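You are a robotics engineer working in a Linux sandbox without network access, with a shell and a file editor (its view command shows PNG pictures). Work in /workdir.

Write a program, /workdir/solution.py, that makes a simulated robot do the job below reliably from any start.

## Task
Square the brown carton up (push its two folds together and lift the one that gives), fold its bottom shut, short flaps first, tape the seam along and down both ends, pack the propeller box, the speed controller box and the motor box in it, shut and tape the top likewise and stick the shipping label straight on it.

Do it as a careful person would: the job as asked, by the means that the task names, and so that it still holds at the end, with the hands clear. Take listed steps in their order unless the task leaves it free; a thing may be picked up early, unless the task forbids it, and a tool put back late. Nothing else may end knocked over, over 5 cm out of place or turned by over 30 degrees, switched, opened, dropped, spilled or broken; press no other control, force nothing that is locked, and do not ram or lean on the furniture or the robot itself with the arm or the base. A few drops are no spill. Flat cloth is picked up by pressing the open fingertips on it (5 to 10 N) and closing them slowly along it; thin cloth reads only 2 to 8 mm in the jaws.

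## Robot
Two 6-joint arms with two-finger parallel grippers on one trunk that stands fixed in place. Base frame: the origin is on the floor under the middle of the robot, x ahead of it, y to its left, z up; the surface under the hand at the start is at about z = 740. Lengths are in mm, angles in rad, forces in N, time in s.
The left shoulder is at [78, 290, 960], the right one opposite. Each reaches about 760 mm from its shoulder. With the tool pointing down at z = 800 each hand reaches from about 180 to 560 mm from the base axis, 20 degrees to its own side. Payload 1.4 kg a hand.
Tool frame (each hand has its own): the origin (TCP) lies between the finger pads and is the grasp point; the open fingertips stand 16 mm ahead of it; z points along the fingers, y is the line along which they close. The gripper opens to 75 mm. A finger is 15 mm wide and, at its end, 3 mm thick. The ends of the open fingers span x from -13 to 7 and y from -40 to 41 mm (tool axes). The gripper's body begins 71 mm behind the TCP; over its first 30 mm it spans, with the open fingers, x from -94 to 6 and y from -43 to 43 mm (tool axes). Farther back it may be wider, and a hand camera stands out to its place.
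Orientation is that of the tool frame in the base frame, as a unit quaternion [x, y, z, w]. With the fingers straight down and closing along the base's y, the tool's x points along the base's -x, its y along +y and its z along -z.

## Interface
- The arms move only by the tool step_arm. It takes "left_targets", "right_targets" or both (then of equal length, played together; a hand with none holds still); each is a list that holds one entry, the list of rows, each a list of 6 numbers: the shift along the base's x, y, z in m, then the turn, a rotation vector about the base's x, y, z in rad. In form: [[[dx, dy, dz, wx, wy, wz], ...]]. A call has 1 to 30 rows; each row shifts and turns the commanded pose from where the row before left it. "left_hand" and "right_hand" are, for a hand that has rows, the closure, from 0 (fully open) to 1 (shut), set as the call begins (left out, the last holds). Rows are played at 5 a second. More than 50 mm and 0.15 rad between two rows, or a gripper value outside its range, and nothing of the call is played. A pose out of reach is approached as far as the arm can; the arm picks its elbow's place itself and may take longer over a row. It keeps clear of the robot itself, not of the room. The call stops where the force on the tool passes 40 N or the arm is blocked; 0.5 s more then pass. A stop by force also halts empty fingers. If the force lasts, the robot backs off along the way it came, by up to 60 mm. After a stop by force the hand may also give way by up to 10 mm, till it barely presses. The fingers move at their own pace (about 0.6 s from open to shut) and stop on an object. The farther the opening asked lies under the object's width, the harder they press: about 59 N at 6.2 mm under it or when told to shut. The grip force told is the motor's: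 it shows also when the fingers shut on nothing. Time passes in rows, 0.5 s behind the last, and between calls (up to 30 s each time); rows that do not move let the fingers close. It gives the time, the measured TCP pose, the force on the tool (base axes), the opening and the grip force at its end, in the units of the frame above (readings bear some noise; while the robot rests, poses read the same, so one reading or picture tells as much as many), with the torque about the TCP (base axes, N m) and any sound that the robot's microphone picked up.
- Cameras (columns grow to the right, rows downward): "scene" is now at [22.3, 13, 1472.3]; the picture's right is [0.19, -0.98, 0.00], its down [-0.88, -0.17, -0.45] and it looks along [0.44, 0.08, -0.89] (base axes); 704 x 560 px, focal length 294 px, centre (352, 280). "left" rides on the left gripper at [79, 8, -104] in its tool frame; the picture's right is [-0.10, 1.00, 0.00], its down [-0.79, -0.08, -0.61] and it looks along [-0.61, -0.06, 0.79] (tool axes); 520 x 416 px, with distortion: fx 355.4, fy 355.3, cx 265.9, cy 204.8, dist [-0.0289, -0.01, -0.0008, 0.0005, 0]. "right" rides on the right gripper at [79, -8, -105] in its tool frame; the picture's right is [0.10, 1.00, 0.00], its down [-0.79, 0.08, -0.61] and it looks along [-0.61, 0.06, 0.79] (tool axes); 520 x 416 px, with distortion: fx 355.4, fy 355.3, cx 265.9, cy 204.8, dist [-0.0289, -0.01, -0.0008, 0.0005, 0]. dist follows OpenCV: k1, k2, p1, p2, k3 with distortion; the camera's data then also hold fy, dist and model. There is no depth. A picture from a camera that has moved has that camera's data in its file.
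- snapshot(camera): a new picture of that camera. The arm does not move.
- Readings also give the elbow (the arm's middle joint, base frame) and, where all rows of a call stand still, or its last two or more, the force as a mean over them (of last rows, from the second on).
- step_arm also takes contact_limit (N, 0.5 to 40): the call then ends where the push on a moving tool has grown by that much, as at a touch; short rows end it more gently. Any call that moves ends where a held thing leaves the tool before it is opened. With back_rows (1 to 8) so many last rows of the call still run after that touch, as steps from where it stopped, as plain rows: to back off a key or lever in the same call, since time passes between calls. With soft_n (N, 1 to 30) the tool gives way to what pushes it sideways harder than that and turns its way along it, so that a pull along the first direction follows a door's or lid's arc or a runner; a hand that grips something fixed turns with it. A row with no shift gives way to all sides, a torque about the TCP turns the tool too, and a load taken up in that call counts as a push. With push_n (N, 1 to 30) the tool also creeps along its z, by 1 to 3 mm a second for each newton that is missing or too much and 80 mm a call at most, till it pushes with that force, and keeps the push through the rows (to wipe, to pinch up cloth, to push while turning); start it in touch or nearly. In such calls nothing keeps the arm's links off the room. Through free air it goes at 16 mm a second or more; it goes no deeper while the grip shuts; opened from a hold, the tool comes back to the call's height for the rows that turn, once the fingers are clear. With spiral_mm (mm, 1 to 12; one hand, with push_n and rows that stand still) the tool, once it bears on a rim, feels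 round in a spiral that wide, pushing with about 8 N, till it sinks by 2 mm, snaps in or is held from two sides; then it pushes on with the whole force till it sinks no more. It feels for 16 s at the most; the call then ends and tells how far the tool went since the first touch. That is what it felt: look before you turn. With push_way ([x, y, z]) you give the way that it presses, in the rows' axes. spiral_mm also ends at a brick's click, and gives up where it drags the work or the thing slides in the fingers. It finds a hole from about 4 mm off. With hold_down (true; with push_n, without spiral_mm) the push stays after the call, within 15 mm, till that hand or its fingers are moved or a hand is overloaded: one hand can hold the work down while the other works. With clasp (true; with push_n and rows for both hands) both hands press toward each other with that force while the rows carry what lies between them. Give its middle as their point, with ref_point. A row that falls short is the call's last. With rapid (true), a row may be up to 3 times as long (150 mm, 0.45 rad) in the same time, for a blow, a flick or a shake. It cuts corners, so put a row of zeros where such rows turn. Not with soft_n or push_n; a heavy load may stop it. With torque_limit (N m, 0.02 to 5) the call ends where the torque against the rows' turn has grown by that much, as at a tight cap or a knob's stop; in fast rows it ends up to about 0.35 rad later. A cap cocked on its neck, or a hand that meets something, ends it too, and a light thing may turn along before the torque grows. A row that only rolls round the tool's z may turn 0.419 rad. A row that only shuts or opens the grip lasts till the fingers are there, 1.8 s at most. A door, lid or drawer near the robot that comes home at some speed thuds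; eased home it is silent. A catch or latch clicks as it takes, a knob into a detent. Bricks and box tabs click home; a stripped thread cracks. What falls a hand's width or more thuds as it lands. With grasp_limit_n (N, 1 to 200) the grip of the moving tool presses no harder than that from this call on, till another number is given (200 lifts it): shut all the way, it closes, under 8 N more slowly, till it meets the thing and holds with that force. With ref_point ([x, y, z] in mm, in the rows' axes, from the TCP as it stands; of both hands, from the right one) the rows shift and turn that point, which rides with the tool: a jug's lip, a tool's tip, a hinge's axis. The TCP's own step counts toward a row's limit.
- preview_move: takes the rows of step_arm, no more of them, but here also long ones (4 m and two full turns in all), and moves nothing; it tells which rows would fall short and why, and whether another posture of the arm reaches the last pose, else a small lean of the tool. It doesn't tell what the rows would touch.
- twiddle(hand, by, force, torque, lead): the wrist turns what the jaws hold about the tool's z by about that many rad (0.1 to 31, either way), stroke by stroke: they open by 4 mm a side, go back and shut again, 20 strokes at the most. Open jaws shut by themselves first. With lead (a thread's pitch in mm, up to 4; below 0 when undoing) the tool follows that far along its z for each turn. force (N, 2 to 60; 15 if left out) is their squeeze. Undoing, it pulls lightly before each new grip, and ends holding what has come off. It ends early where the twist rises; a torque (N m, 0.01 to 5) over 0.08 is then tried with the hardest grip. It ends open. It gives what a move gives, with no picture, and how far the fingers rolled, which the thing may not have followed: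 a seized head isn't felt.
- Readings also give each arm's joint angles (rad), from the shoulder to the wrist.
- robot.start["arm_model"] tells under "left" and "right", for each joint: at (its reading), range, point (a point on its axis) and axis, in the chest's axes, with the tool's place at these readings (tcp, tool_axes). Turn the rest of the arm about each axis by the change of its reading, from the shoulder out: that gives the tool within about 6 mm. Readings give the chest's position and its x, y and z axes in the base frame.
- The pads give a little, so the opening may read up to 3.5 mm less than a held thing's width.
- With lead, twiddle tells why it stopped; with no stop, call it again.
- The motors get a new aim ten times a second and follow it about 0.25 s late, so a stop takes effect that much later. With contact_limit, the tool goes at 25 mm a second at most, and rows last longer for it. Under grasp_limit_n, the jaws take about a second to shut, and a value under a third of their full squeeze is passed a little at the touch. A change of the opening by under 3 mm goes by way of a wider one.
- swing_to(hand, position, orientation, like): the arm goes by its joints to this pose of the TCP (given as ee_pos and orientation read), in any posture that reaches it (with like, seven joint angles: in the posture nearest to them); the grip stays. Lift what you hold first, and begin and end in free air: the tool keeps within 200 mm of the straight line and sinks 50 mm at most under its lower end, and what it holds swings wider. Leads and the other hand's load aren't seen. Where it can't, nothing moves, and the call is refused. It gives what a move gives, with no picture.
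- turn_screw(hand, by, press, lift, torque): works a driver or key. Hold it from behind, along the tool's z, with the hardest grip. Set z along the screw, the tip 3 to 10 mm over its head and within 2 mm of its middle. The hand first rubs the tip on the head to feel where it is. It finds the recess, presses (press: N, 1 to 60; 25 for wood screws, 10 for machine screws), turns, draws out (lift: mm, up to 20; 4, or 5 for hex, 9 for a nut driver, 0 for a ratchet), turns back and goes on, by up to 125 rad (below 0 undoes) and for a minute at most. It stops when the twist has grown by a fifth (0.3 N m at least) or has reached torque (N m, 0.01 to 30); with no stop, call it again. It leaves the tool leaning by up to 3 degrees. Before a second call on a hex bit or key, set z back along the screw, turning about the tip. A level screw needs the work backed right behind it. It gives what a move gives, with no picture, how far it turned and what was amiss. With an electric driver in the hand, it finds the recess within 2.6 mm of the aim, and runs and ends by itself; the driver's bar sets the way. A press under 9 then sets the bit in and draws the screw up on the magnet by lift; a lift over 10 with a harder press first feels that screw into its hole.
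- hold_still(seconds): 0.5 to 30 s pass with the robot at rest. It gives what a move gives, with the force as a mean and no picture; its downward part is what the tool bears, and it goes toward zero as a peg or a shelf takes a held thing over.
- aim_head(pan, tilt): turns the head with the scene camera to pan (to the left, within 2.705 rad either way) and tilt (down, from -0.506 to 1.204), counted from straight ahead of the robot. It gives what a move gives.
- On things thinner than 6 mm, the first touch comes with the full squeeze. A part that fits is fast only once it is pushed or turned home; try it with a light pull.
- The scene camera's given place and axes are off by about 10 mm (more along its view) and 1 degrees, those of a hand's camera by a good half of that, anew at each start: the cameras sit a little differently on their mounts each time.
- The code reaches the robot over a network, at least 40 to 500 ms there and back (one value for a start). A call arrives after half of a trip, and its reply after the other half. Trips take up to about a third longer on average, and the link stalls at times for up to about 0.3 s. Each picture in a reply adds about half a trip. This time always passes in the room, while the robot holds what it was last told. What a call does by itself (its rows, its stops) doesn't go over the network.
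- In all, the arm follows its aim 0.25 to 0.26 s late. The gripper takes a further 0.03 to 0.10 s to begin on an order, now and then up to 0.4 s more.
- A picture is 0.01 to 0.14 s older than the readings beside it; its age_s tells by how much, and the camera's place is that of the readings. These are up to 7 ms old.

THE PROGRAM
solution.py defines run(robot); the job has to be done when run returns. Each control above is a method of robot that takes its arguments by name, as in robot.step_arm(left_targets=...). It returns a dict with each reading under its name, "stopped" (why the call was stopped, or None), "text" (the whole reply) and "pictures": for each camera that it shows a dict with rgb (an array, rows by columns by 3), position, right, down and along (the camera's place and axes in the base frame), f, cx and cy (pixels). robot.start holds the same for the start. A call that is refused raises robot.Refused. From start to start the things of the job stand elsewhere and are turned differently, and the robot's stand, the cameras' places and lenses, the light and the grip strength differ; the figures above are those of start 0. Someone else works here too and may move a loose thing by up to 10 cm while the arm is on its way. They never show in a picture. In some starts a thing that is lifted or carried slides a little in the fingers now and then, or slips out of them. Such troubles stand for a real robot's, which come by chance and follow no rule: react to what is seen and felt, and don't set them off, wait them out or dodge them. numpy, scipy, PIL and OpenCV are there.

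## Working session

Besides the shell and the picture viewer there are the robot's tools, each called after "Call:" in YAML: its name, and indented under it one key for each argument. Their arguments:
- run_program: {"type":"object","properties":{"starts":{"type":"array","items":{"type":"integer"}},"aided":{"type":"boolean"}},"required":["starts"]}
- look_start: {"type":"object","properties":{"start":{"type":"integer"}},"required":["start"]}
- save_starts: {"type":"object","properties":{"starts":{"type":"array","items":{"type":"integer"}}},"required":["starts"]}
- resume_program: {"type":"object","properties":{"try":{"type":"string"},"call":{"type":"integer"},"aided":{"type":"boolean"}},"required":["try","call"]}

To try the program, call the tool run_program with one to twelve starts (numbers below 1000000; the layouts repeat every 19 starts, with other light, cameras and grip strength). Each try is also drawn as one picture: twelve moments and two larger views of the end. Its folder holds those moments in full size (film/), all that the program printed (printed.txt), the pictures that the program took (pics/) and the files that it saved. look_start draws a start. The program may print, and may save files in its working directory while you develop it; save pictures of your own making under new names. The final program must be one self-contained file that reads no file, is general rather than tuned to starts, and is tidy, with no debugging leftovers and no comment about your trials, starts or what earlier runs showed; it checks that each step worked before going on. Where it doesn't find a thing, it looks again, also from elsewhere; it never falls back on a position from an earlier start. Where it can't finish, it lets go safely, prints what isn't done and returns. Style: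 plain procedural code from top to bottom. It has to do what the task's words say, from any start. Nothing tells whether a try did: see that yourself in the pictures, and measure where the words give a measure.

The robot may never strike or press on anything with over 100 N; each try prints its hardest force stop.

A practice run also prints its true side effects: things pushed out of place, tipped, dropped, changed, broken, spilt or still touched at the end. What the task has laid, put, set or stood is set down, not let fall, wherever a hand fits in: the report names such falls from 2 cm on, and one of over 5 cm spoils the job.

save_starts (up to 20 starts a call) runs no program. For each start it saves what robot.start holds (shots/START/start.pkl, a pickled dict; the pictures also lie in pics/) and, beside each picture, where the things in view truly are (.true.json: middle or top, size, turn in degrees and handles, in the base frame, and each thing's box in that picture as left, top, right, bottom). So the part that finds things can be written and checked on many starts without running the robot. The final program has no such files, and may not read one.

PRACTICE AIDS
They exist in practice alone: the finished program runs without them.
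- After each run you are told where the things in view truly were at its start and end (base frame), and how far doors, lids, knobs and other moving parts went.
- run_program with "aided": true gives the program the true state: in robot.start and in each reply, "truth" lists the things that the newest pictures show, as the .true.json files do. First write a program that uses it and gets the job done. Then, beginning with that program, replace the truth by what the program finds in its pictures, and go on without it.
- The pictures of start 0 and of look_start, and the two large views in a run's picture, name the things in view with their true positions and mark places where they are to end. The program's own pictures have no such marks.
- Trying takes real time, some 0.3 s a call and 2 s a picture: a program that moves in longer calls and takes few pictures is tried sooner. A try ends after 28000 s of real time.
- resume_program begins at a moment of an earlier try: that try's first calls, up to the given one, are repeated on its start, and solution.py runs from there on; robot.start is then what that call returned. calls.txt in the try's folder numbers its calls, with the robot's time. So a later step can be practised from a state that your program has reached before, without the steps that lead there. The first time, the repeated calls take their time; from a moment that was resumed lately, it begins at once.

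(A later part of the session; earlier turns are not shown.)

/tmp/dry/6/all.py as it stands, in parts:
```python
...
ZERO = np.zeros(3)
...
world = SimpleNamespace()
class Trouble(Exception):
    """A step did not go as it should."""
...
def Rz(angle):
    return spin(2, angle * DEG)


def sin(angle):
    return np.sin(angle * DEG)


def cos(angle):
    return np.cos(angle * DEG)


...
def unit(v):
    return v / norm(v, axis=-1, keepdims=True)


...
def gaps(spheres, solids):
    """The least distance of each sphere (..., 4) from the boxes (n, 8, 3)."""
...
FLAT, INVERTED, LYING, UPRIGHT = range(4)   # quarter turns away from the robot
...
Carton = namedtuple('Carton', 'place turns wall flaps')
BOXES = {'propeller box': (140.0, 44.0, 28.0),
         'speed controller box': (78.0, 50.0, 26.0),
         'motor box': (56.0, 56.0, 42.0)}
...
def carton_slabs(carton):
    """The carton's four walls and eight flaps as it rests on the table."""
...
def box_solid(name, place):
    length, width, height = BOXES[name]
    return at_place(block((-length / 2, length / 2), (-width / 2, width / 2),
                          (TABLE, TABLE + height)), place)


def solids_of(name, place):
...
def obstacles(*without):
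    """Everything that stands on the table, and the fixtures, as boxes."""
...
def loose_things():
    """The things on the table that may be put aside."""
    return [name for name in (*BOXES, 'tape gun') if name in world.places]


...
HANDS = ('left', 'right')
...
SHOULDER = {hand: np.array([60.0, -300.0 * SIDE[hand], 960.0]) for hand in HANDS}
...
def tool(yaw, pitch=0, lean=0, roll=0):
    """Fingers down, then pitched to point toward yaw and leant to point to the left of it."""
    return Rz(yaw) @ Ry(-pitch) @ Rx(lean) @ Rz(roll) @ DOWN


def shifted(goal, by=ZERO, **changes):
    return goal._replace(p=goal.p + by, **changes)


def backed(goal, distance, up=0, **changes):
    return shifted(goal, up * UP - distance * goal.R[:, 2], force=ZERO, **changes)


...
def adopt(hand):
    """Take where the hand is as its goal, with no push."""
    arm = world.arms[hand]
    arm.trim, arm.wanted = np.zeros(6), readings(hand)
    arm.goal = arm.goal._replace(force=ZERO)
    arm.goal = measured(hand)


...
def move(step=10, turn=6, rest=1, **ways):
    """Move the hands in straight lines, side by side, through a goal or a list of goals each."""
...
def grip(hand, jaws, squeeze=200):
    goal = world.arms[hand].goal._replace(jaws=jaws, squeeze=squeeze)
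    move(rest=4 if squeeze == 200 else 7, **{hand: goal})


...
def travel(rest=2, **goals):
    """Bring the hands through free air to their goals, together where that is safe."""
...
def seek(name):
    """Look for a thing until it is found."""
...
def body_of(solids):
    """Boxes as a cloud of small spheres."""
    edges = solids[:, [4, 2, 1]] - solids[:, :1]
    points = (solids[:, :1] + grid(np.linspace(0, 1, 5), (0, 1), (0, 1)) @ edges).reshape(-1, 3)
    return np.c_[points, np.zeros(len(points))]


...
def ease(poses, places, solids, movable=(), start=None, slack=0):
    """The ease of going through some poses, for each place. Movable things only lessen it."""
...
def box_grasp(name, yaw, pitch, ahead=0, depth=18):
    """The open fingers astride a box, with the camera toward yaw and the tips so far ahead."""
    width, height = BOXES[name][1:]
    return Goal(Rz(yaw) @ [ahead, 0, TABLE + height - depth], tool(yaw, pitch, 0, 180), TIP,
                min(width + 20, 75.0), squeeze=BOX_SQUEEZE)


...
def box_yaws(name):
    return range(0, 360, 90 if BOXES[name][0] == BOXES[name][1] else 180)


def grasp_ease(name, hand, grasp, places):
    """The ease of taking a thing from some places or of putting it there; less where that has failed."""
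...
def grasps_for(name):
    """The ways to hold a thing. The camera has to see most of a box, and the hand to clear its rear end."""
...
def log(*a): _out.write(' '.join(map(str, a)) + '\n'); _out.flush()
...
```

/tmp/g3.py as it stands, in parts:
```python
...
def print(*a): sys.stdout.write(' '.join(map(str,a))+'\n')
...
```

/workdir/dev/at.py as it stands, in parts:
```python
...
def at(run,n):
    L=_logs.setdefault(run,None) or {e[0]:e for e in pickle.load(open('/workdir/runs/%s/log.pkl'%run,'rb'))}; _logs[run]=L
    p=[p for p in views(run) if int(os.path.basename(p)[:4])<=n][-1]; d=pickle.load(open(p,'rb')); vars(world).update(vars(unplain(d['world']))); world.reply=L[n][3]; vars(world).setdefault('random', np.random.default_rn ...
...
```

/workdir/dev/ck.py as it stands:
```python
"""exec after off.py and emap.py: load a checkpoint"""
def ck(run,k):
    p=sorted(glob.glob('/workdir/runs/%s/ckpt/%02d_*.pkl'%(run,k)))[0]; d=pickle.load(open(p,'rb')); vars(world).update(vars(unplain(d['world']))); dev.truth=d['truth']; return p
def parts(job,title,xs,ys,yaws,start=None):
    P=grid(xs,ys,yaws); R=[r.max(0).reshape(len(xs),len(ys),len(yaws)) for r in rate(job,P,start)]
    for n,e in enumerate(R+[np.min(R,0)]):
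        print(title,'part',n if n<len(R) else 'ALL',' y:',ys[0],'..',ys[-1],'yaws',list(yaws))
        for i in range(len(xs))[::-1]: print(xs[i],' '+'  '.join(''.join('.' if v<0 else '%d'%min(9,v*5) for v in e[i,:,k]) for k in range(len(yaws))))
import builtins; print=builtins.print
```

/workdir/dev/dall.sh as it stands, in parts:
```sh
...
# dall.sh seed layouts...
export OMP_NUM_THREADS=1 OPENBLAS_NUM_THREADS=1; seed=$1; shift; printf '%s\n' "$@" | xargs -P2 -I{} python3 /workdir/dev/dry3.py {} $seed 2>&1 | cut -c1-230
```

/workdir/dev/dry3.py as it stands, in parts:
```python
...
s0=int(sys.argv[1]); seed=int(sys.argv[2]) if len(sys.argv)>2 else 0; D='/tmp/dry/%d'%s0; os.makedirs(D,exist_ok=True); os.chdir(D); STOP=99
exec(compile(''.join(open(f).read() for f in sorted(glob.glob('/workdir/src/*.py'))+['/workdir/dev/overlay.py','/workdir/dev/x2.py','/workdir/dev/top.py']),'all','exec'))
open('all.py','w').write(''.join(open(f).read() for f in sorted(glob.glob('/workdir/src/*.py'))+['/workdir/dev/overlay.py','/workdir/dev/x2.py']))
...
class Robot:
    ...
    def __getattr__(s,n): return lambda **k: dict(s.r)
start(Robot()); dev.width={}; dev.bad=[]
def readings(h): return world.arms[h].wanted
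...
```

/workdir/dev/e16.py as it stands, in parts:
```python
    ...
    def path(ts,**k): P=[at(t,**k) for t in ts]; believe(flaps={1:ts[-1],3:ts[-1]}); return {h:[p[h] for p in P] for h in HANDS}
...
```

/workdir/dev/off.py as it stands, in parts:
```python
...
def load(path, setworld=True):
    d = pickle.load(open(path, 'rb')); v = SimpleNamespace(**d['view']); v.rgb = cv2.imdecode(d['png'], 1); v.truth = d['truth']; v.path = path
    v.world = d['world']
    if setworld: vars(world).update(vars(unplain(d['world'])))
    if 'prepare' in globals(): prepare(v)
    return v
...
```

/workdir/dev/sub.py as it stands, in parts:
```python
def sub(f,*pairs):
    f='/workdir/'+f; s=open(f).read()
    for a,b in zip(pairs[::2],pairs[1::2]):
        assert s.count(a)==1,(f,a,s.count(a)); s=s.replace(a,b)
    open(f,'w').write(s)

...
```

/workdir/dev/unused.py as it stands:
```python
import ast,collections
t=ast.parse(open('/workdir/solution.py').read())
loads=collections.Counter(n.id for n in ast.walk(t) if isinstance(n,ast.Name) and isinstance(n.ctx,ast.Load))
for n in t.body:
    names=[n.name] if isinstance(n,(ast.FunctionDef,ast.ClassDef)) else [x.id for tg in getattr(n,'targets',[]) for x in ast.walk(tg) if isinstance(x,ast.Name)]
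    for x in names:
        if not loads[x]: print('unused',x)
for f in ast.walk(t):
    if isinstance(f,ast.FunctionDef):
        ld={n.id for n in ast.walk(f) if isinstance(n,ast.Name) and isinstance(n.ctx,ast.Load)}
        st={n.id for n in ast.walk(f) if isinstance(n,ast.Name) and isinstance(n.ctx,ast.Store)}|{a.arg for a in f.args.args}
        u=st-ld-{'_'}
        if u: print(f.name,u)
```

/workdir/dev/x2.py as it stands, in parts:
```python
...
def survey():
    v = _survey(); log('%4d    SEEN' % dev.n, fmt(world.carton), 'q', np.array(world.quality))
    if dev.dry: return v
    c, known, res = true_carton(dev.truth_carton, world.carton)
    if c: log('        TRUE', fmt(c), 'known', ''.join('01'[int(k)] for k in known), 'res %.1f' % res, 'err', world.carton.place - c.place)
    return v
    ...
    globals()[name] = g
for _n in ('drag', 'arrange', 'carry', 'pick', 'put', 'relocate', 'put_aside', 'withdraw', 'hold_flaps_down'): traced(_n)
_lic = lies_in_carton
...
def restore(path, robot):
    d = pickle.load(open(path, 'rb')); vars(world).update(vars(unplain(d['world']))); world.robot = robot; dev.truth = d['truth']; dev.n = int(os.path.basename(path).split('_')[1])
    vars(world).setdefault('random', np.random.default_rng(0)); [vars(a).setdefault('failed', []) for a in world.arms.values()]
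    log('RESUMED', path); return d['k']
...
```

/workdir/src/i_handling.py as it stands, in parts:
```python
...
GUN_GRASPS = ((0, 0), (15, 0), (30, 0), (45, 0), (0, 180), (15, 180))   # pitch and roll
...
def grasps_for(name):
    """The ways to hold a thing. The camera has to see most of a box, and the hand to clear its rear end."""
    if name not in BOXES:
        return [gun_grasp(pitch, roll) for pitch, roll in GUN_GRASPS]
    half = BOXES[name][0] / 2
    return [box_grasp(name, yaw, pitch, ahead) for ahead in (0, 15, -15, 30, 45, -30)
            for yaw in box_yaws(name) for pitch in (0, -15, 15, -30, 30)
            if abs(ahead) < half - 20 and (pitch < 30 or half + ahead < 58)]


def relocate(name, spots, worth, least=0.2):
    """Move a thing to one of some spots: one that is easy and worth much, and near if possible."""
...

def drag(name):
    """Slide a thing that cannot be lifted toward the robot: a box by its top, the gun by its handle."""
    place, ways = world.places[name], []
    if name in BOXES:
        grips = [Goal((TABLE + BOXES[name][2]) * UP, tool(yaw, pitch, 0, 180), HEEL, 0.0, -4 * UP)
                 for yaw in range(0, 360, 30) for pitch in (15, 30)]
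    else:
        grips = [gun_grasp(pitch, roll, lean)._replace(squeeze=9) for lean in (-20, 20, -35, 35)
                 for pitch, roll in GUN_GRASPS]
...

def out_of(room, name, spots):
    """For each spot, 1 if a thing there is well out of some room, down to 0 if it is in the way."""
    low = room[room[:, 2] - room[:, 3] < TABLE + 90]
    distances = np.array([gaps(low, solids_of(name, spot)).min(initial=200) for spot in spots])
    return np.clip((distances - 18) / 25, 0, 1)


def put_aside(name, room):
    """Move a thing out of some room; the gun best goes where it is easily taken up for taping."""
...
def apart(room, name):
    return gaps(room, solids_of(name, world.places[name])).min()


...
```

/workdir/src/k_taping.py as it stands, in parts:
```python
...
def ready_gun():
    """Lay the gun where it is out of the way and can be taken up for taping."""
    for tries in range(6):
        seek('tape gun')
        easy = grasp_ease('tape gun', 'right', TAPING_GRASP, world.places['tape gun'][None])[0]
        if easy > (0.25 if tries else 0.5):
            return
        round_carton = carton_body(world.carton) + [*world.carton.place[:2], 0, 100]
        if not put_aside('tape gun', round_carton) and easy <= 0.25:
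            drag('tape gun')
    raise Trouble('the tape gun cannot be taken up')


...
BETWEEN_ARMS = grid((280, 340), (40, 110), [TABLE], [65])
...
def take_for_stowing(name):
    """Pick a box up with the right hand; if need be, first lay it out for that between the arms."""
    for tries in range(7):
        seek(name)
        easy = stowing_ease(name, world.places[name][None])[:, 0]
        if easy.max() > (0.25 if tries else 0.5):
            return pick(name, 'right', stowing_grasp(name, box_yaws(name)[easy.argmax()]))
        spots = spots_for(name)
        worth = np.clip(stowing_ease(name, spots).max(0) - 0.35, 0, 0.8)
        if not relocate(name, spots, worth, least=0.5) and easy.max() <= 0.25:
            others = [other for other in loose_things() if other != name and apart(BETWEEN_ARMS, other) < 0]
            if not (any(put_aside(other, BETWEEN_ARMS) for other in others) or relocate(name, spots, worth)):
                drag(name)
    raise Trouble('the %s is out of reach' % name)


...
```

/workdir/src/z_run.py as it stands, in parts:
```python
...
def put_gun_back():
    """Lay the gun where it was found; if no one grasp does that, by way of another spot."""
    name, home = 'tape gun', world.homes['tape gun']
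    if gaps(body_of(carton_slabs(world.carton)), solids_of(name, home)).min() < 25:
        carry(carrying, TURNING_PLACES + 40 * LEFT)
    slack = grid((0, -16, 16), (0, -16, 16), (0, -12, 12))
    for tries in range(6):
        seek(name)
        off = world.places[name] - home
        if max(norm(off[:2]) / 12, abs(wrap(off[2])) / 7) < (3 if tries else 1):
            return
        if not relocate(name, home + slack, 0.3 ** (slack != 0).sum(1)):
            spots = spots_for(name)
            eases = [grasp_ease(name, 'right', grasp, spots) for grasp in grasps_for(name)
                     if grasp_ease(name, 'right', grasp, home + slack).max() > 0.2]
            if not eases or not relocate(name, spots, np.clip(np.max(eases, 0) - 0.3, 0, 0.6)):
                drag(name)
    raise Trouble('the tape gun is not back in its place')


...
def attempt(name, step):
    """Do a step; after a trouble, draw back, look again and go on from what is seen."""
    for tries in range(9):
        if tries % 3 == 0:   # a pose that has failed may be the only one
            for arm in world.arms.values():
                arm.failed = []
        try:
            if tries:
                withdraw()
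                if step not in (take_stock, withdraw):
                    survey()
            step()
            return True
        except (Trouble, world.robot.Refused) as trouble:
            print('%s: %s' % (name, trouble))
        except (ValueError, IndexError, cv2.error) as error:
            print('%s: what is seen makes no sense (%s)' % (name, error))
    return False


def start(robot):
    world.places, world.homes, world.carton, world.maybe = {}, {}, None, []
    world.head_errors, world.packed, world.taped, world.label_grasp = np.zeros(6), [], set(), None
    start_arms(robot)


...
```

```bash
cd /workdir && grep -h "PRINT" runs/0[4-6]*/out.txt | sed 's/PRINT //; s/stopped in row [0-9]*/stopped/; s/[0-9.]* N/N/' | cut -c1-110 | sort | uniq -c | sort -rn | head -50; cat runs/060*/printed.txt | cut -c1-110 | sort | uniq -c | sort -rn
```

```text
     22 fold the long top flaps: stopped (left hand): the arm was blocked; the commanded pose is now the measured one
     14 square the carton up: there is no place for the carton
     14 square the carton up: a hand has slipped off its fold
     10 tape the bottom: the roller has left its track on the right end
      9 tape the bottom: the tape gun cannot be taken up
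      9 fold the short bottom flaps: there is no place for the carton
      7 fold the long bottom flaps: a long flap does not stay bent
      6 square the carton up: the hands do not hold the carton
      6 fold the long top flaps: stopped (left hand): the force on the tool passed its limit at N (the readings are fr
      6 drag speed controller box: the speed controller box is out of reach
      5 turn it upright: there is no place for the carton
      5 tape the bottom: the tape gun is not to be seen
      5 tape the bottom: stopped (right hand): the held thing left the tool; the commanded pose is now the measured on
      5 stand it on its head: there is no place for the carton
      5 stand it on its head: the hands do not hold the carton
      5 square the carton up: the tape gun is in the way
      5 fold the long bottom flaps: there is no place for the carton
      4 stand it on its head: the motor box is not where it was seen
      4 square the carton up: stopped (right hand): the force on the tool passed its limit at N (the readings are from
      4 fold the long bottom flaps: stopped (left hand): the held thing left the tool; the commanded pose is now the m
      3 tape the bottom: the roller has left its track at the start
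      3 square the carton up: the left hand could not follow its way
      3 pack the boxes: stopped (left hand): the held thing left the tool; the commanded pose is now the measured one
      3 make room: the propeller box is not where it was seen
      3 fold the long top flaps: a long flap does not stay bent
      3 fold the long bottom flaps: stopped (left hand): the arm was blocked; the commanded pose is now the measured o
      2 tape the top: the roller has left its track on the seam
      2 tape the top: the right hand could not follow its way
      2 tape the bottom: the hands do not hold the carton
      2 tape the bottom: the fingers do not get round the tape gun
      2 tape the bottom: a finger has missed its flap
      2 take the label: the label is still on the feeder
      2 stopped (right hand): the held thing left the tool; the commanded pose is now the measured one
      2 square the carton up: the fingers do not get round the tape gun
      2 square the carton up: the fingers do not get round the speed controller box
      2 pack the boxes: the speed controller box has moved
      2 pack the boxes: the right hand could not follow its way
      2 make room: stopped (right hand): the force on the tool passed its limit at N (the readings are from after the 
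      2 make room: stopped (left hand): the held thing left the tool; the commanded pose is now the measured one
      2 fold the long top flaps: a long flap does not give way
      2 fold the long bottom flaps: a long flap does not give way
      1 tape the top: the tape gun is not in the hand
      1 tape the top: the tape does not stick to the right end
      1 tape the top: stopped (right hand): the held thing left the tool; the commanded pose is now the measured one
      1 tape the bottom: there is no place for the carton
      1 tape the bottom: the tape does not stick to the right end
      1 tape the bottom: the roller has left its track on the seam
      1 tape the bottom: stopped (right hand): the force on the tool passed its limit at N (the readings are from afte
      1 take the label: stopped (left hand): the force on the tool passed its limit at N (the readings are from after 
      1 square the carton up: the right hand could not follow its way
      5 pack the boxes: the right arm has no free way
      5 make room: the propeller box is not where it was seen
      3 pack the boxes: the right hand could not follow its way
      3 pack the boxes: stopped in row 3 (left hand): the force on the tool passed its limit at 48 N (the readings are
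      3 pack the boxes: stopped in row 3 (left hand): the force on the tool passed its limit at 47 N (the readings are
      2 square the carton up: the hands do not hold the carton
      2 pack the boxes: stopped in row 3 (left hand): the force on the tool passed its limit at 46 N (the readings are
      2 Not done: pack the boxes, fold the short top flaps, fold the long top flaps, tape the top, take the label, lay
      1 tape the top: stopped in row 8 (right hand): the held thing left the tool; the commanded pose is now the measu
      1 tape the bottom: stopped in row 3 (right hand): the held thing left the tool; the commanded pose is now the me
      1 stand it on its head: the left hand could not follow its way
      1 make room: stopped in row 8 (left hand): the held thing left the tool; the commanded pose is now the measured 
      1 The hands are not drawn back: the right arm has no free way
```

```bash
cd /workdir && cat > /tmp/mv.py <<'E'
import pickle,glob,numpy as np,os
# find jumps of things between consecutive truth reports, not explained by a pick
for d in sorted(glob.glob('runs/0[45][0-9]_start*')+glob.glob('runs/06*_start*')):
    p=d+'/log.pkl'
    if not os.path.exists(p): continue
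    try: L=pickle.load(open(p,'rb'))
    except Exception: continue
    last={}; held=set(); out=[]
    for e in L:
        n,name,kw,r=e[:4]
        if len(e)>4:
            for h,a in e[4].items():
                if len(a)>4 and a[4]: held.add(a[4])
        if name!='snapshot': continue
        for t in r.get('truth',[]):
            nm=t['name'].replace('red ','')
            if nm in ('tape gun','propeller box','motor box','speed controller box','label feeder','carton leaflet'):
                c=np.array(t['centre'])
                if nm in last and np.linalg.norm(c-last[nm][0])>15 and nm not in held: out.append((nm,last[nm][1],n,(c-last[nm][0]).round().tolist()))
                last[nm]=(c,n); held.discard(nm)
    if len(L)>150 or out: print(d[5:],len(L),out)
E
python3 /tmp/mv.py | awk '{ if ($3!="[]") print; else n++ } END {print n, "without"}' | cut -c1-220
```

```text
 withoutTraceback (most recent call last):
  File "/tmp/mv.py", line 12, in <module>
    for h,a in e[4].items():
               ^^^^^^^^^^
AttributeError: 'bytes' object has no attribute 'items'
```

```bash
cd /workdir && sed -i 's/if len(e)>4:/if len(e)>4 and isinstance(e[4],dict):/; s/runs\/0\[45\]\[0-9\]_start/runs\/05[0-9]_start/' /tmp/mv.py && python3 /tmp/mv.py | awk '{ if ($3!="[]") print; else n++ } END {print n, "without"}' | cut -c1-220
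```

```text
050_start1 614 [('propeller box', 485, 497, [34.0, 108.0, 0.0]), ('motor box', 485, 497, [56.0, 71.0, 0.0])]
050_start16 605 [('speed controller box', 470, 483, [-3.0, -17.0, 0.0]), ('propeller box', 498, 507, [44.0, -64.0, 0.0]), ('speed controller box', 498, 507, [44.0, -64.0, 0.0]), ('motor box', 498, 507, [44.0, -63.0, 0.0]
050_start8 611 [('propeller box', 471, 480, [26.0, -8.0, 0.0]), ('motor box', 471, 480, [24.0, 0.0, 0.0]), ('propeller box', 495, 505, [38.0, 104.0, 0.0]), ('motor box', 495, 505, [64.0, 65.0, 0.0])]
051_start42 669 [('propeller box', 480, 489, [38.0, -55.0, 0.0]), ('speed controller box', 480, 489, [29.0, -64.0, 0.0]), ('motor box', 480, 489, [41.0, -65.0, 0.0]), ('propeller box', 534, 544, [7.0, -21.0, 0.0]), ('spe
051_start44 613 [('propeller box', 530, 540, [0.0, 56.0, 0.0]), ('speed controller box', 530, 540, [0.0, 55.0, 0.0]), ('motor box', 530, 540, [1.0, 56.0, 0.0]), ('propeller box', 554, 563, [-12.0, -58.0, 0.0]), ('speed c
051_start54 602 [('propeller box', 458, 468, [37.0, -86.0, 0.0]), ('speed controller box', 458, 468, [41.0, -81.0, 0.0]), ('motor box', 458, 468, [35.0, -79.0, 0.0]), ('propeller box', 470, 483, [16.0, -8.0, 0.0]), ('spe
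051_start57 550 [('propeller box', 519, 528, [46.0, -37.0, 0.0]), ('speed controller box', 519, 528, [42.0, -40.0, 0.0]), ('motor box', 519, 528, [47.0, -41.0, 0.0])]
053_start42 687 [('motor box', 445, 460, [60.0, -37.0, 0.0]), ('propeller box', 495, 505, [-14.0, -55.0, 0.0]), ('speed controller box', 495, 505, [-13.0, -55.0, 0.0]), ('motor box', 495, 505, [-14.0, -55.0, 1.0]), ('pro
053_start44 650 [('propeller box', 544, 554, [-23.0, -19.0, 0.0]), ('speed controller box', 544, 554, [-24.0, -21.0, 0.0]), ('motor box', 544, 554, [-23.0, -20.0, 0.0]), ('propeller box', 590, 600, [34.0, -11.0, 0.0]), (
053_start45 663 [('propeller box', 342, 345, [65.0, 4.0, 0.0]), ('propeller box', 515, 524, [35.0, 9.0, 0.0]), ('speed controller box', 515, 524, [18.0, -23.0, 0.0]), ('motor box', 515, 524, [50.0, -16.0, 0.0])]
053_start54 765 [('propeller box', 544, 553, [18.0, -63.0, 0.0]), ('speed controller box', 544, 553, [25.0, -57.0, 0.0]), ('motor box', 544, 553, [17.0, -56.0, 0.0]), ('propeller box', 583, 600, [-16.0, 8.0, 0.0]), ('spe
057_start44 695 [('propeller box', 509, 519, [-25.0, -18.0, 0.0]), ('speed controller box', 509, 519, [-26.0, -19.0, 0.0]), ('motor box', 509, 519, [-25.0, -20.0, 1.0]), ('propeller box', 557, 567, [67.0, 100.0, 0.0]), (
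057_start47 632 [('propeller box', 435, 445, [-27.0, -36.0, 0.0]), ('speed controller box', 435, 445, [-32.0, -41.0, 0.0]), ('motor box', 435, 445, [-26.0, -42.0, 0.0]), ('propeller box', 483, 493, [64.0, 121.0, 0.0]), (
057_start51 657 [('propeller box', 400, 410, [-14.0, 15.0, 0.0]), ('speed controller box', 400, 410, [-9.0, 18.0, 0.0]), ('propeller box', 466, 476, [0.0, -69.0, 0.0]), ('speed controller box', 466, 476, [-12.0, -79.0, 0
057_start56 715 [('propeller box', 486, 496, [-8.0, -17.0, 0.0]), ('speed controller box', 486, 496, [-8.0, -17.0, 0.0]), ('motor box', 486, 496, [-8.0, -16.0, 0.0]), ('propeller box', 534, 547, [59.0, 120.0, 0.0]), ('sp
057_start58 350 [('propeller box', 71, 73, [65.0, -24.0, 0.0])]
057_start59 628 [('motor box', 347, 349, [61.0, 32.0, 0.0]), ('propeller box', 495, 505, [45.0, 105.0, 0.0]), ('speed controller box', 495, 505, [19.0, 52.0, 0.0]), ('motor box', 495, 505, [68.0, 70.0, 0.0])]
059_start60 802 [('propeller box', 551, 561, [44.0, 81.0, 0.0]), ('speed controller box', 551, 561, [24.0, 35.0, 0.0]), ('motor box', 551, 561, [66.0, 50.0, 0.0]), ('speed controller box', 720, 730, [-14.0, -93.0, 0.0]),
059_start61 711 [('propeller box', 465, 475, [-14.0, -40.0, 0.0]), ('speed controller box', 465, 475, [-14.0, -40.0, 0.0]), ('motor box', 465, 475, [-13.0, -41.0, 0.0]), ('propeller box', 513, 524, [61.0, 147.0, 0.0]), (
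059_start62 655 [('propeller box', 504, 514, [43.0, 101.0, 0.0]), ('speed controller box', 504, 514, [22.0, 51.0, 0.0]), ('motor box', 504, 514, [65.0, 67.0, 0.0]), ('motor box', 578, 587, [-22.0, -118.0, 0.0])]
059_start63 731 [('propeller box', 506, 516, [-28.0, -39.0, 0.0]), ('speed controller box', 506, 516, [-28.0, -40.0, 0.0]), ('motor box', 506, 516, [-27.0, -40.0, 0.0]), ('propeller box', 535, 544, [53.0, 17.0, 0.0]), ('
059_start64 804 [('propeller box', 524, 534, [-25.0, -33.0, 0.0]), ('speed controller box', 524, 534, [-37.0, -46.0, 0.0]), ('motor box', 524, 534, [-22.0, -46.0, 0.0]), ('propeller box', 663, 672, [75.0, 55.0, 1.0]), ('
059_start65 624 [('propeller box', 439, 448, [25.0, -40.0, 0.0]), ('speed controller box', 439, 448, [26.0, -40.0, 0.0]), ('motor box', 439, 448, [25.0, -39.0, 0.0]), ('propeller box', 486, 496, [38.0, 124.0, 0.0]), ('sp
059_start66 677 [('propeller box', 464, 473, [-28.0, -52.0, 0.0]), ('speed controller box', 464, 473, [-36.0, -60.0, 0.0]), ('motor box', 464, 473, [-26.0, -61.0, 0.0]), ('propeller box', 511, 522, [76.0, 133.0, 0.0]), (
059_start67 752 [('propeller box', 549, 559, [-28.0, -50.0, 0.0]), ('speed controller box', 549, 559, [-40.0, -61.0, 0.0]), ('motor box', 549, 559, [-25.0, -62.0, 0.0]), ('propeller box', 597, 606, [71.0, 88.0, 0.0]), ('
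059_start68 662 [('propeller box', 349, 351, [82.0, -37.0, 0.0]), ('propeller box', 467, 478, [10.0, -20.0, 0.0]), ('speed controller box', 467, 478, [15.0, -16.0, 0.0]), ('motor box', 467, 478, [10.0, -15.0, 0.0]), ('pr
059_start69 655 [('propeller box', 489, 499, [50.0, 87.0, 0.0]), ('speed controller box', 489, 499, [18.0, 31.0, 0.0]), ('motor box', 489, 499, [72.0, 44.0, 0.0]), ('speed controller box', 589, 592, [-37.0, -27.0, 0.0]),
059_start71 701 [('propeller box', 397, 399, [-57.0, -40.0, 0.0]), ('propeller box', 498, 507, [14.0, -21.0, 0.0]), ('speed controller box', 498, 507, [15.0, -19.0, 0.0]), ('motor box', 498, 507, [13.0, -19.0, 0.0]), ('p
059_start73 675 [('propeller box', 482, 492, [-10.0, -69.0, 0.0]), ('speed controller box', 482, 492, [-24.0, -85.0, 0.0]), ('motor box', 482, 492, [-4.0, -86.0, 0.0]), ('propeller box', 530, 540, [44.0, 74.0, 0.0]), ('s
062_start0 130 [('tape gun', 70, 82, [-18.0, -17.0, 0.0])]
062_start11 124 [('tape gun', 71, 83, [-21.0, -24.0, 0.0]), ('propeller box', 108, 116, [-28.0, -20.0, 0.0])]
062_start3 127 [('tape gun', 70, 82, [-37.0, 13.0, 0.0]), ('speed controller box', 85, 94, [-24.0, -63.0, 0.0]), ('propeller box', 109, 119, [-22.0, 60.0, 0.0])]
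16 without
```

```bash
cd /workdir && cat > /tmp/g4.py <<'E'
exec(open('/workdir/dev/at.py').read())
import sys
def print(*a): sys.stdout.write(' '.join(map(str,a))+'\n')
at('061_start109',71)
for h in HANDS: world.arms[h].errors=np.zeros(24)
LAY=pickle.load(open('/workdir/dev/layouts.pkl','rb'))
def bg(name,yaw,pitch,ahead,lean,depth=18):
    g=box_grasp(name,yaw,pitch,ahead,depth); return g._replace(R=tool(yaw,pitch,lean,180))
tot=dict(n=0,base=0,wide=0,lean=0); bad=[]
for s in range(19):
    pl,cp=LAY[s]; world.carton=None
    for name in BOXES:
        world.places={k:v for k,v in pl.items() if k not in BOXES}
        P=np.array([pl[name]+np.r_[d*cos(a),d*sin(a),0] for a in range(0,360,30) for d in (60,90)])
        others=np.concatenate([obstacles()]+[solids_of(k,pl[k]) for k in BOXES if k!=name]+[carton_slabs(Carton(cp,FLAT,2.0,np.zeros(8)))])
        ok=np.array([gaps(body_of(solids_of(name,p)),others).min()>5 and box_solid(name,p)[:,0].min()>175 and box_solid(name,p)[:,1].max()<400 for p in P]); P=P[ok]
        if not len(P): continue
        def best(gs,P): return np.max([grasp_ease(name,h,g,P) for h in HANDS for g in gs],0) if len(P) else np.zeros(0)
        e=best(grasps_for(name),P); Q=P[e<.25]; half=BOXES[name][0]/2
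        ah=[a for a in (0,15,-15,30,45,-30,-45) if abs(a)<half-8]
        e2=best([bg(name,y,p,a,0) for y in box_yaws(name) for p in (0,15,-15,30,-30,45,-45) for a in ah if p<30 or half+a<(58 if p==30 else 30)],Q); Q2=Q[e2<.25]
        e3=best([bg(name,y,p,a,l) for y in box_yaws(name) for p in (0,15,-15,30,-30) for a in ah for l in (-15,15) if p<30 or half+a<58],Q2)
        tot['n']+=len(P); tot['base']+=len(Q); tot['wide']+=len(Q2); tot['lean']+=(e3<.25).sum()
        for q in Q: bad.append((s,name[:5],q.round().tolist(),'W' if any((q==x).all() for x in Q2) else '','L' if any((q==x).all() for x in Q2[e3<.25]) else '','feeder %.0f'%gaps(body_of(solids_of(name,q)),solids_of('label feeder',pl['label feeder'])).min()))
print(tot)
for b in bad: print(*b)
E
time python3 /tmp/g4.py | head -90
```

```text
{'n': 792, 'base': 16, 'wide': 3, 'lean': np.int64(0)}
1 speed [474.0, 239.0, 81.0]   feeder 29
3 prope [516.0, -8.0, 111.0]   feeder 40
3 prope [538.0, 14.0, 111.0] W  feeder 15
5 prope [497.0, 147.0, -127.0]   feeder 12
8 prope [475.0, 168.0, -102.0]   feeder 14
11 prope [529.0, 253.0, 0.0]   feeder 27
11 prope [577.0, 260.0, 0.0]   feeder 32
13 speed [409.0, 105.0, 49.0] W  feeder 7
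16 prope [468.0, 131.0, -154.0]   feeder 8
16 speed [391.0, 61.0, 61.0]   feeder 21
16 motor [658.0, 182.0, -75.0]   feeder 95
16 motor [646.0, 137.0, -75.0]   feeder 65
18 speed [382.0, 67.0, 97.0]   feeder 42
18 speed [226.0, 67.0, 97.0]   feeder 178
18 speed [214.0, 22.0, 97.0] W  feeder 195
18 speed [226.0, -23.0, 97.0]   feeder 192
real	0m29.657s
user	0m29.124s
sys	0m0.106s
```

```bash
cd /workdir && sed -i 's/for p in (0,15,-15,30,-30,45,-45) for a in ah if p<30 or half+a<(58 if p==30 else 30)/for p in (0,15,-15,30,-30) for a in ah if p<30 or half+a<58/; s/if abs(a)<half-8\]/if abs(a)<half-8]; ah=[a for a in range(-60,61,15) if abs(a)<half-8]/' /tmp/g4.py; python3 /tmp/g4.py | head -40
```

```text
{'n': 792, 'base': 16, 'wide': 4, 'lean': np.int64(0)}
1 speed [474.0, 239.0, 81.0]   feeder 29
3 prope [516.0, -8.0, 111.0]   feeder 40
3 prope [538.0, 14.0, 111.0] W  feeder 15
5 prope [497.0, 147.0, -127.0]   feeder 12
8 prope [475.0, 168.0, -102.0]   feeder 14
11 prope [529.0, 253.0, 0.0]   feeder 27
11 prope [577.0, 260.0, 0.0]   feeder 32
13 speed [409.0, 105.0, 49.0] W  feeder 7
16 prope [468.0, 131.0, -154.0]   feeder 8
16 speed [391.0, 61.0, 61.0]   feeder 21
16 motor [658.0, 182.0, -75.0]   feeder 95
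16 motor [646.0, 137.0, -75.0]   feeder 65
18 speed [382.0, 67.0, 97.0]   feeder 42
18 speed [226.0, 67.0, 97.0]   feeder 178
18 speed [214.0, 22.0, 97.0] W  feeder 195
18 speed [226.0, -23.0, 97.0] W  feeder 192
```

```bash
cd /workdir && cat > /tmp/ed.py <<'E'
exec(open('/workdir/dev/sub.py').read())
s=open('src/i_handling.py').read()
a=s.index('def drag(name):'); b=s.index('def out_of(')
s=s[:a]+'''def drag_gun():
    """Slide the gun toward the robot by its handle, where the hand cannot get at it to lift it."""
    name, ways = 'tape gun', []
    place, others = world.places[name], obstacles(name)
    for lean in (-20, 20, -35, 35):
        for goal in (placed(gun_grasp(pitch, roll, lean), place) for pitch, roll in GUN_GRASPS):
            for turn in (0, -40, 40):
                by = 75 * Rz(turn) @ unit((SHOULDER['right'] - goal.p) * [1, 1, 0])
                way = [backed(goal, 60), goal, shifted(goal, by), backed(shifted(goal, by), 60)]
                easy = ease([{'right': goal} for goal in way], ZERO[None], others, slack=4)[0]
                room = gaps(body_of(solids_of(name, place + by)), others).min()
                ways.append((min(easy, room / 15, 0.8) - abs(turn) / 1000, way, by))
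    easy, way, by = max(ways, key=lambda found: found[0])
    if easy <= 0:
        raise Trouble('the tape gun is out of reach')
    world.homes.setdefault(name, place)
    travel(right=way[0])
    move(rest=2, right=way[1])
    grip('right', 0.0, 9)
    move(step=6, rest=2, right=way[2]._replace(jaws=0.0, squeeze=9, force=4 * unit(by)))
    adopt('right')
    world.places[name] = place + (world.arms['right'].goal.p - way[1].p) * [1, 1, 0]
    grip('right', way[1].jaws)
    move(right=backed(world.arms['right'].goal, 60))


'''+s[b:]
open('src/i_handling.py','w').write(s)
sub('src/i_handling.py',
'''    """The ways to hold a thing. The camera has to see most of a box, and the hand to clear its rear end."""
    if name not in BOXES:
        return [gun_grasp(pitch, roll) for pitch, roll in GUN_GRASPS]
    half = BOXES[name][0] / 2
    return [box_grasp(name, yaw, pitch, ahead) for ahead in (0, 15, -15, 30, 45, -30)
            for yaw in box_yaws(name) for pitch in (0, -15, 15, -30, 30)
            if abs(ahead) < half - 20 and (pitch < 30 or half + ahead < 58)]
''',
'''    """The ways to hold a thing. A box is held close to an end only when all else has failed."""
    if name not in BOXES:
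        return [gun_grasp(pitch, roll) for pitch, roll in GUN_GRASPS]
    half = BOXES[name][0] / 2
    behind, before = (8 - half, half - 8) if world.last_resort else (max(20 - half, -35), half - 20)
    return [box_grasp(name, yaw, pitch, ahead) for ahead in sorted(range(60, -61, -15), key=abs)
            for yaw in box_yaws(name) for pitch in (0, -15, 15, -30, 30)
            if behind < ahead < before and (pitch < 30 or half + ahead < 58)]   # the hand clears its rear
''')
sub('src/k_taping.py',"            drag('tape gun')","            drag_gun()",
'''            others = [other for other in loose_things() if other != name and apart(BETWEEN_ARMS, other) < 0]
            if not (any(put_aside(other, BETWEEN_ARMS) for other in others) or relocate(name, spots, worth)):
                drag(name)
''','''            others = [other for other in loose_things() if other != name and apart(BETWEEN_ARMS, other) < 0]
            if not (any(put_aside(other, BETWEEN_ARMS) for other in others) or relocate(name, spots, worth)):
                break
''')
sub('src/z_run.py',"                drag(name)","                drag_gun()",
'''    for tries in range(9):
''','''    for tries in range(9):
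        world.last_resort = tries >= 3
''')
sub('dev/x2.py',"('drag', 'arrange'","('drag_gun', 'arrange'")
sub('dev/dry3.py',"start(Robot());","start(Robot()); world.last_resort=False;")
sub('dev/at.py',"vars(world).setdefault('random'","vars(world).setdefault('last_resort',False); vars(world).setdefault('random'")
E
python3 /tmp/ed.py; awk 'length>110{print FILENAME": "FNR": "length}' src/*.py; python3 dev/unused.py; cat > dev/dragtest.py <<'E'

def drag_test(name):
    def step():
        seek(name); before = world.places[name].copy()
        drag_gun(); want = world.places[name].copy()
        survey(); seek(name)
        log('DRAGGED', name, 'from', before, 'wanted', want, 'got', world.places[name])
    return step
STEPS = (STEPS[0],) + tuple(('drag ' + n, drag_test(n)) for n in ('tape gun',)) + (STEPS[-1],)
E
dev/b.sh 99 dev/dragtest.py
```

```text
weight_torques {'axes', 'p'}
motor_aims {'aim'}
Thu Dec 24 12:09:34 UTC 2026
```

Call:
run_program:
  starts: [3,11]
  aided: true

```text
start 3: the program ran to its end; ended at 170 s after 103 calls; force stops 0; side effects: none; picture: runs/063_start3/film.png
truly, at the start (base frame, mm): brown carton middle [389.0, -181.0, 742.0], turned -90.0 degrees; propeller box middle [486.0, 44.0, 754.0], turned 111.0 degrees; brown carton inside top [347.0, -181.0, 813.0], turned -90.0 degrees; speed controller box middle [393.0, 200.0, 753.0], turned -30.0 degrees; motor box middle [359.0, 25.0, 761.0], turned -96.0 degrees; shipping label middle [587.0, 73.0, 815.0], turned -83.0 degrees; brown carton left bottom flap middle [309.0, -147.0, 748.0], turned to 0.0 degrees (shut 90.0, open 0.0); brown carton front bottom flap middle [306.0, -182.0, 742.0], turned to 0.0 degrees (shut 90.0, open 0.0); brown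 carton left wall middle [389.0, -146.0, 748.0], turned to 2.0 degrees (shut 90.0, open 0.0); brown carton back bottom flap middle [307.0, -322.0, 751.0], turned to 0.0 degrees (shut 90.0, open 0.0); brown carton left top flap middle [469.0, -145.0, 748.0], turned to 0.0 degrees (shut 90.0, open 0.0); brown carton front top flap middle [473.0, -181.0, 742.0], turned to 0.0 degrees (shut 90.0, open 0.0); brown carton back wall middle [390.0, -321.0, 751.0], turned to 178.0 degrees (shut 90.0, open 0.0); brown carton back top flap middle [474.0, -320.0, 751.0], turned to 0.0 degrees (shut 90.0, open 0.0); label feeder middle [620.0, 76.0, 777.0], turned -83.0 degrees; carton leaflet middle [712.0, -230.0, 873.0], turned -84.0 degrees
truly, at the end (base frame, mm): brown carton middle [389.0, -181.0, 742.0], turned -90.0 degrees; propeller box middle [486.0, 44.0, 754.0], turned 111.0 degrees; brown carton inside top [347.0, -181.0, 813.0], turned -90.0 degrees; speed controller box middle [393.0, 200.0, 753.0], turned -30.0 degrees; motor box middle [359.0, 25.0, 761.0], turned -96.0 degrees; shipping label middle [587.0, 73.0, 815.0], turned -83.0 degrees; brown carton back bottom flap middle [307.0, -322.0, 751.0], turned to 0.0 degrees (shut 90.0, open 0.0); brown carton back wall middle [390.0, -321.0, 751.0], turned to 178.0 degrees (shut 90.0, open 0.0); brown carton back top flap middle [474.0, -320.0, 751.0], turned to 0.0 degrees (shut 90.0, open 0.0); brown carton front bottom flap middle [306.0, -182.0, 742.0], turned to 0.0 degrees (shut 90.0, open 0.0); brown carton left bottom flap middle [309.0, -147.0, 748.0], turned to 0.0 degrees (shut 90.0, open 0.0); brown carton left wall middle [389.0, -146.0, 748.0], turned to 2.0 degrees (shut 90.0, open 0.0);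 brown carton front top flap middle [473.0, -181.0, 742.0], turned to 0.0 degrees (shut 90.0, open 0.0); red tape gun middle [594.0, -556.0, 769.0], turned 2.0 degrees; brown carton left top flap middle [469.0, -145.0, 748.0], turned to 0.0 degrees (shut 90.0, open 0.0)
truly, parts that move: brown carton left bottom flap turns from 90 (shut) to 0 (open) degrees: 0 at the start, 0 to 0 on the way, 0 at the end; brown carton front bottom flap turns from 90 (shut) to 0 (open) degrees: 0 at the start, 0 to 0 on the way, 0 at the end; brown carton left wall turns from 90 (shut) to 0 (open) degrees: 2 at the start, 2 to 2 on the way, 2 at the end; brown carton back bottom flap turns from 90 (shut) to 0 (open) degrees: 0 at the start, 0 to 0 on the way, 0 at the end; brown carton left top flap turns from 90 (shut) to 0 (open) degrees: 0 at the start, 0 to 0 on the way, 0 at the end; brown carton front top flap turns from 90 (shut) to 0 (open) degrees: 0 at the start, 0 to 0 on the way, 0 at the end; brown carton back wall turns from 90 (shut) to 0 (open) degrees: 178 at the start, 178 to 178 on the way, 178 at the end; brown carton back top flap turns from 90 (shut) to 0 (open) degrees: 0 at the start, 0 to 0 on the way, 0 at the end

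start 11: the program ran to its end; ended at 148 s after 81 calls; force stops 0; side effects: none; picture: runs/063_start11/film.png
truly, at the start (base frame, mm): brown carton middle [482.0, -124.0, 742.0], turned -86.0 degrees; propeller box middle [499.0, 305.0, 754.0], turned 0.0 degrees; brown carton inside top [440.0, -127.0, 813.0], turned -86.0 degrees; speed controller box middle [380.0, 321.0, 753.0], turned 89.0 degrees; motor box middle [390.0, 92.0, 761.0], turned -101.0 degrees; shipping label middle [498.0, 134.0, 815.0], turned -81.0 degrees; brown carton left bottom flap middle [400.0, -95.0, 748.0], turned to 0.0 degrees (shut 90.0, open 0.0); brown carton front bottom flap middle [399.0, -131.0, 742.0], turned to 0.0 degrees (shut 90.0, open 0.0); brown carton back bottom flap middle [409.0, -270.0, 751.0], turned to 0.0 degrees (shut 90.0, open 0.0); brown carton left wall middle [480.0, -89.0, 748.0], turned to 2.0 degrees (shut 90.0, open 0.0); brown carton back wall middle [493.0, -264.0, 751.0], turned to 178.0 degrees (shut 90.0, open 0.0); label feeder middle [530.0, 139.0, 777.0], turned -81.0 degrees; brown carton left top flap middle [559.0, -83.0, 748.0], turned to 0.0 degrees (shut 90.0, open 0.0); brown carton front top flap middle [566.0, -118.0, 742.0], turned to 0.0 degrees (shut 90.0, open 0.0); brown carton back top flap middle [576.0, -257.0, 751.0], turned to 0.0 degrees (shut 90.0, open 0.0)
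truly, at the end (base frame, mm): brown carton middle [482.0, -124.0, 742.0], turned -86.0 degrees; propeller box middle [499.0, 305.0, 754.0], turned 0.0 degrees; brown carton inside top [440.0, -127.0, 813.0], turned -86.0 degrees; speed controller box middle [380.0, 321.0, 753.0], turned 89.0 degrees; motor box middle [390.0, 92.0, 761.0], turned -101.0 degrees; shipping label middle [498.0, 134.0, 815.0], turned -81.0 degrees; brown carton back bottom flap middle [409.0, -270.0, 751.0], turned to 0.0 degrees (shut 90.0, open 0.0); red tape gun middle [495.0, -469.0, 769.0], turned -2.0 degrees; label feeder middle [530.0, 139.0, 777.0], turned -81.0 degrees; brown carton back wall middle [493.0, -264.0, 751.0], turned to 178.0 degrees (shut 90.0, open 0.0); brown carton back top flap middle [576.0, -257.0, 751.0], turned to 0.0 degrees (shut 90.0, open 0.0); brown carton front bottom flap middle [399.0, -131.0, 742.0], turned to 0.0 degrees (shut 90.0, open 0.0); brown carton left bottom flap middle [400.0, -95.0, 748.0], turned to 0.0 degrees (shut 90.0, open 0.0)
truly, parts that move: brown carton left bottom flap turns from 90 (shut) to 0 (open) degrees: 0 at the start, 0 to 0 on the way, 0 at the end; brown carton front bottom flap turns from 90 (shut) to 0 (open) degrees: 0 at the start, 0 to 0 on the way, 0 at the end; brown carton back bottom flap turns from 90 (shut) to 0 (open) degrees: 0 at the start, 0 to 0 on the way, 0 at the end; brown carton left wall turns from 90 (shut) to 0 (open) degrees: 2 at the start, 2 to 2 on the way, 2 at the end; brown carton back wall turns from 90 (shut) to 0 (open) degrees: 178 at the start, 178 to 178 on the way, 178 at the end; brown carton left top flap turns from 90 (shut) to 0 (open) degrees: 0 at the start, 0 to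 0 on the way, 0 at the end; brown carton front top flap turns from 90 (shut) to 0 (open) degrees: 0 at the start, 0 to 0 on the way, 0 at the end; brown carton back top flap turns from 90 (shut) to 0 (open) degrees: 0 at the start, 0 to 0 on the way, 0 at the end
```

```bash
cd /workdir && for s in 3 11; do echo == $s; sed -n '/STEP 1/,$p' runs/063_start$s/out.txt | grep -v "SEEN\|TRUE\|park\|settle" | cut -c1-170; done
```

```text
== 3
STEP 1 drag tape gun cpu 15
  70    FIND scene tape gun [ 579.1 -567.2    1.6] q 0.67 err [-14.9  -5.2  -1.4]
  70  >> drag_gun
  71  116 drag_gun r [ 510. -565.  825.] e [-4.3 -0.3 -3.6] [ 0.3  0.6 -0.2] F [-0.   0.7  1.2] w48
  72  119 drag_gun r [ 526. -585.  771.] e [-4.8  1.5 -3.5] [0.1 0.5 0.1] F [-0.4  0.4  0.6] w48
  73  122 drag_gun r [ 526. -585.  771.] e [-1.3 -2.4 -0.8] [-0.2  0.   0.7] F [-0.4  1.   0.9] w32
  74  126 drag_gun r [ 462. -546.  771.] e [12.6 -2.7  7.8] [ 0.2 -4.2 -1.9] F [-5.1  3.3  0.9] w26
  75  127 drag_gun r [ 473. -548.  778.] e [-9.8  2.8 -4.6] [ 0.2  1.8 -0.1] F [ 0.7 -0.3 -0.2] w48
  76  129 drag_gun r [ 455. -528.  832.] e [-0.3 -2.3 -0.8] [ 0.   0.2 -0.2] F [0.  0.8 1. ] w48
  78    FIND scene speed controller box [397.5 188.5 -31.1] q 0.74 err [  4.5 -11.5  -1.1]
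  78    FIND scene tape gun [ 537.6 -549.5  -15.6] q 0.70 err [-13.4  -4.5  -0.6]
  79    FIND scene tape gun [ 538.6 -549.2  -15.6] q 0.70 err [-12.4  -4.2  -0.6]
DRAGGED tape gun from [ 579.1 -567.2    1.6] wanted [ 526.1 -530.     1.6] got [ 538.6 -549.2  -15.6]
CHECKPOINT step 2 call 80
STEP 2 put the tape gun back cpu 17
  81    FIND scene tape gun [ 538.1 -549.2  -15.6] q 0.71 err [-12.9  -4.2  -0.6]
  81  >> relocate tape gun
  82    FIND scene tape gun [ 537.6 -549.2  -15.6] q 0.70 err [-13.4  -4.2  -0.6]
      GRASP tape gun right ease 1.45 [ 538. -549.  -16.] [-54. -16. 771.] [ 0.5  0.  -0.9]
  82  >> pick tape gun right
  83  138 come_over r [ 445. -540.  836.] e [-3.7  2.9 -3.8] [0.2 0.4 0.1] F [-0.5  0.2  1. ] w48
  84    FIND right tape gun [ 537.8 -549.9  -14.4] q 0.88 err [-13.2  -4.9   0.6]
  85  141 pick r [ 481. -551.  771.] e [-4.4 -0.3 -3.8] [ 0.4  0.7 -0.2] F [0.3 0.6 0.8] w48
  87  144 pick r [ 481. -551.  771.] e [ 0.5  0.1 -0.5] [-0.3  0.1 -0.7] F [-0.5 -0.2  0.4] w22
  88  146 pick r [ 481. -551.  831.] e [ 4.6 -1.7  2.4] [-0.9 -0.8 -0.6] F [-1.2 -0.   0.2] w22
      PLACE tape gun right ease 1.45 [ 579. -567.    2.]
  88  >> put tape gun right [ 579.1 -567.2    1.6]
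  89  148 put r [ 526. -585.  831.] e [-0.   0.  -2.2] [-0.5  0.2  0.1] F [-0.8  0.2  1. ] w22
  90  150 let_go r [ 526. -585.  779.] e [ 0.5 -0.  -2.7] [-0.2  0.3  0.1] F [-0.6  0.   1.1] w22
  91  152 let_go r [ 526. -585.  771.] e [-0.1 -0.1 -1.8] [-0.1  0.2  0.2] F [-0.2  0.1 -0.4] w22
  92  153 let_go r [ 526. -585.  771.] e [ 1.  -0.4 -1.5] [-0.2 -0.1  0.3] F [-0.4  0.2  0.7] w22
  93  155 let_go r [ 526. -585.  771.] e [ 0.7 -0.2 -1.6] [-0.1  0.   0.3] F [-0.3  0.1  0.6] w48
  94  157 put r [ 488. -586.  836.] e [-0.3  0.4 -0.8] [-0.   0.1  0.1] F [-0.1  0.   0.2] w48
      << relocate True
  96    FIND scene tape gun [ 578.3 -561.2    3.1] q 0.73 err [-15.7  -5.2   1.1]
  96  >> withdraw
  97  161 withdraw l [ 330.  324. 1000.] e [0.5 0.  0. ] [-0.  0.  0.] F [-0.  0.  0.] w75
  98  163 withdraw l [ 318.  323. 1068.] e [-0.  -0.1 -2.6] [-0.1  0.2  0.1] F [-0.3 -0.1  1.8] w75
  99  165 withdraw r [ 291. -437.  999.] e [-0.7 -0.3 -0.5] [-0.1  0.2 -0.1] F [0.  0.1 0.2] w58
 100  167 withdraw r [ 280. -431. 1067.] e [ 0.4 -0.7 -0.5] [-0.   0.2 -0.2] F [-0.   0.1  0.4] w58
ALL DONE
END time 170 calls 103 cpu 18
== 11
STEP 1 drag tape gun cpu 15
  71    FIND scene tape gun [ 541.7 -443.2   -1.4] q 0.70 err [-11.3  -0.2  -0.4]
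  71  >> drag_gun
  72  128 drag_gun r [ 488. -438.  827.] e [-1.   4.7 -0.9] [0.2 0.1 0.3] F [-0.3 -1.2 -0.7] w48
  73  130 drag_gun r [ 487. -458.  771.] e [-3.1  2.7  7.1] [0.2 0.7 0.5] F [ 0.6 -1.1 -2.6] w48
  74  134 drag_gun r [ 487. -458.  771.] e [-4.   0.7  6.3] [-0.2  0.9  0.6] F [ 0.7 -0.7 -2.3] w30
  75  138 drag_gun r [ 417. -484.  771.] e [6.8 0.8 8.4] [ 0.1 -1.8 -0.3] F [-4.  -2.  -2.3] w29
  76  140 drag_gun r [ 422. -483.  780.] e [-6.4 -3.5 -1.7] [-0.6  1.   0.1] F [0.4 1.4 1.1] w48
  77  142 drag_gun r [ 421. -463.  836.] e [-0.8 -1.6  0.3] [-0.4  0.3 -0.1] F [ 0.2  0.2 -0.3] w48
  80    FIND scene tape gun [ 483.4 -467.9   -1.6] q 0.73 err [-11.6   1.1   0.4]
DRAGGED tape gun from [ 541.7 -443.2   -1.4] wanted [ 475.9 -468.2   -1.4] got [ 483.4 -467.9   -1.6]
CHECKPOINT step 2 call 81
STEP 2 put the tape gun back cpu 17
  81  >> carry carrying
      ease max 1.25 at [ 375. -215.  -26.], n>0.7: 158 of 320
      ease max 0.90 at [ 375. -215.  -26.], n>0.7: 158 of 189
  81  >> put_aside tape gun
Traceback (most recent call last):
  File "solution.py", line 2615, in run
    if not attempt(name, step): log('GAVE UP', name); withdraw(); break
           ~~~~~~~^^^^^^^^^^^^
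  File "solution.py", line 2444, in attempt
    step()
    ~~~~^^
  File "solution.py", line 2398, in put_gun_back
    carry(carrying, TURNING_PLACES + 40 * LEFT)
    ~~~~~^^^^^^^^^^^^^^^^^^^^^^^^^^^^^^^^^^^^^^
  File "solution.py", line 2570, in g
    r = f(*a, **k)
  File "solution.py", line 1670, in carry
    after, styles = clear_way(job, places, turn)
                    ~~~~~~~~~^^^^^^^^^^^^^^^^^^^
  File "solution.py", line 1654, in clear_way
    if not make_room(np.vstack([room, best_styles(job(after), after.place)[1]])):
           ~~~~~~~~~^^^^^^^^^^^^^^^^^^^^^^^^^^^^^^^^^^^^^^^^^^^^^^^^^^^^^^^^^^^^
  File "solution.py", line 1485, in make_room
    if any(put_aside(name, room) for name in blocking):
       ~~~^^^^^^^^^^^^^^^^^^^^^^^^^^^^^^^^^^^^^^^^^^^^
  File "solution.py", line 1485, in <genexpr>
    if any(put_aside(name, room) for name in blocking):
           ~~~~~~~~~^^^^^^^^^^^^
  File "solution.py", line 2570, in g
    r = f(*a, **k)
  File "solution.py", line 1470, in put_aside
    worth = out_of(room, name, spots) * (0.3 + 0.7 * out_of(world.room, name, spots))
                                                            ^^^^^^^^^^
AttributeError: 'types.SimpleNamespace' object has no attribute 'room'. Did you mean: 'robot'?

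END time 148 calls 81 cpu 22
```

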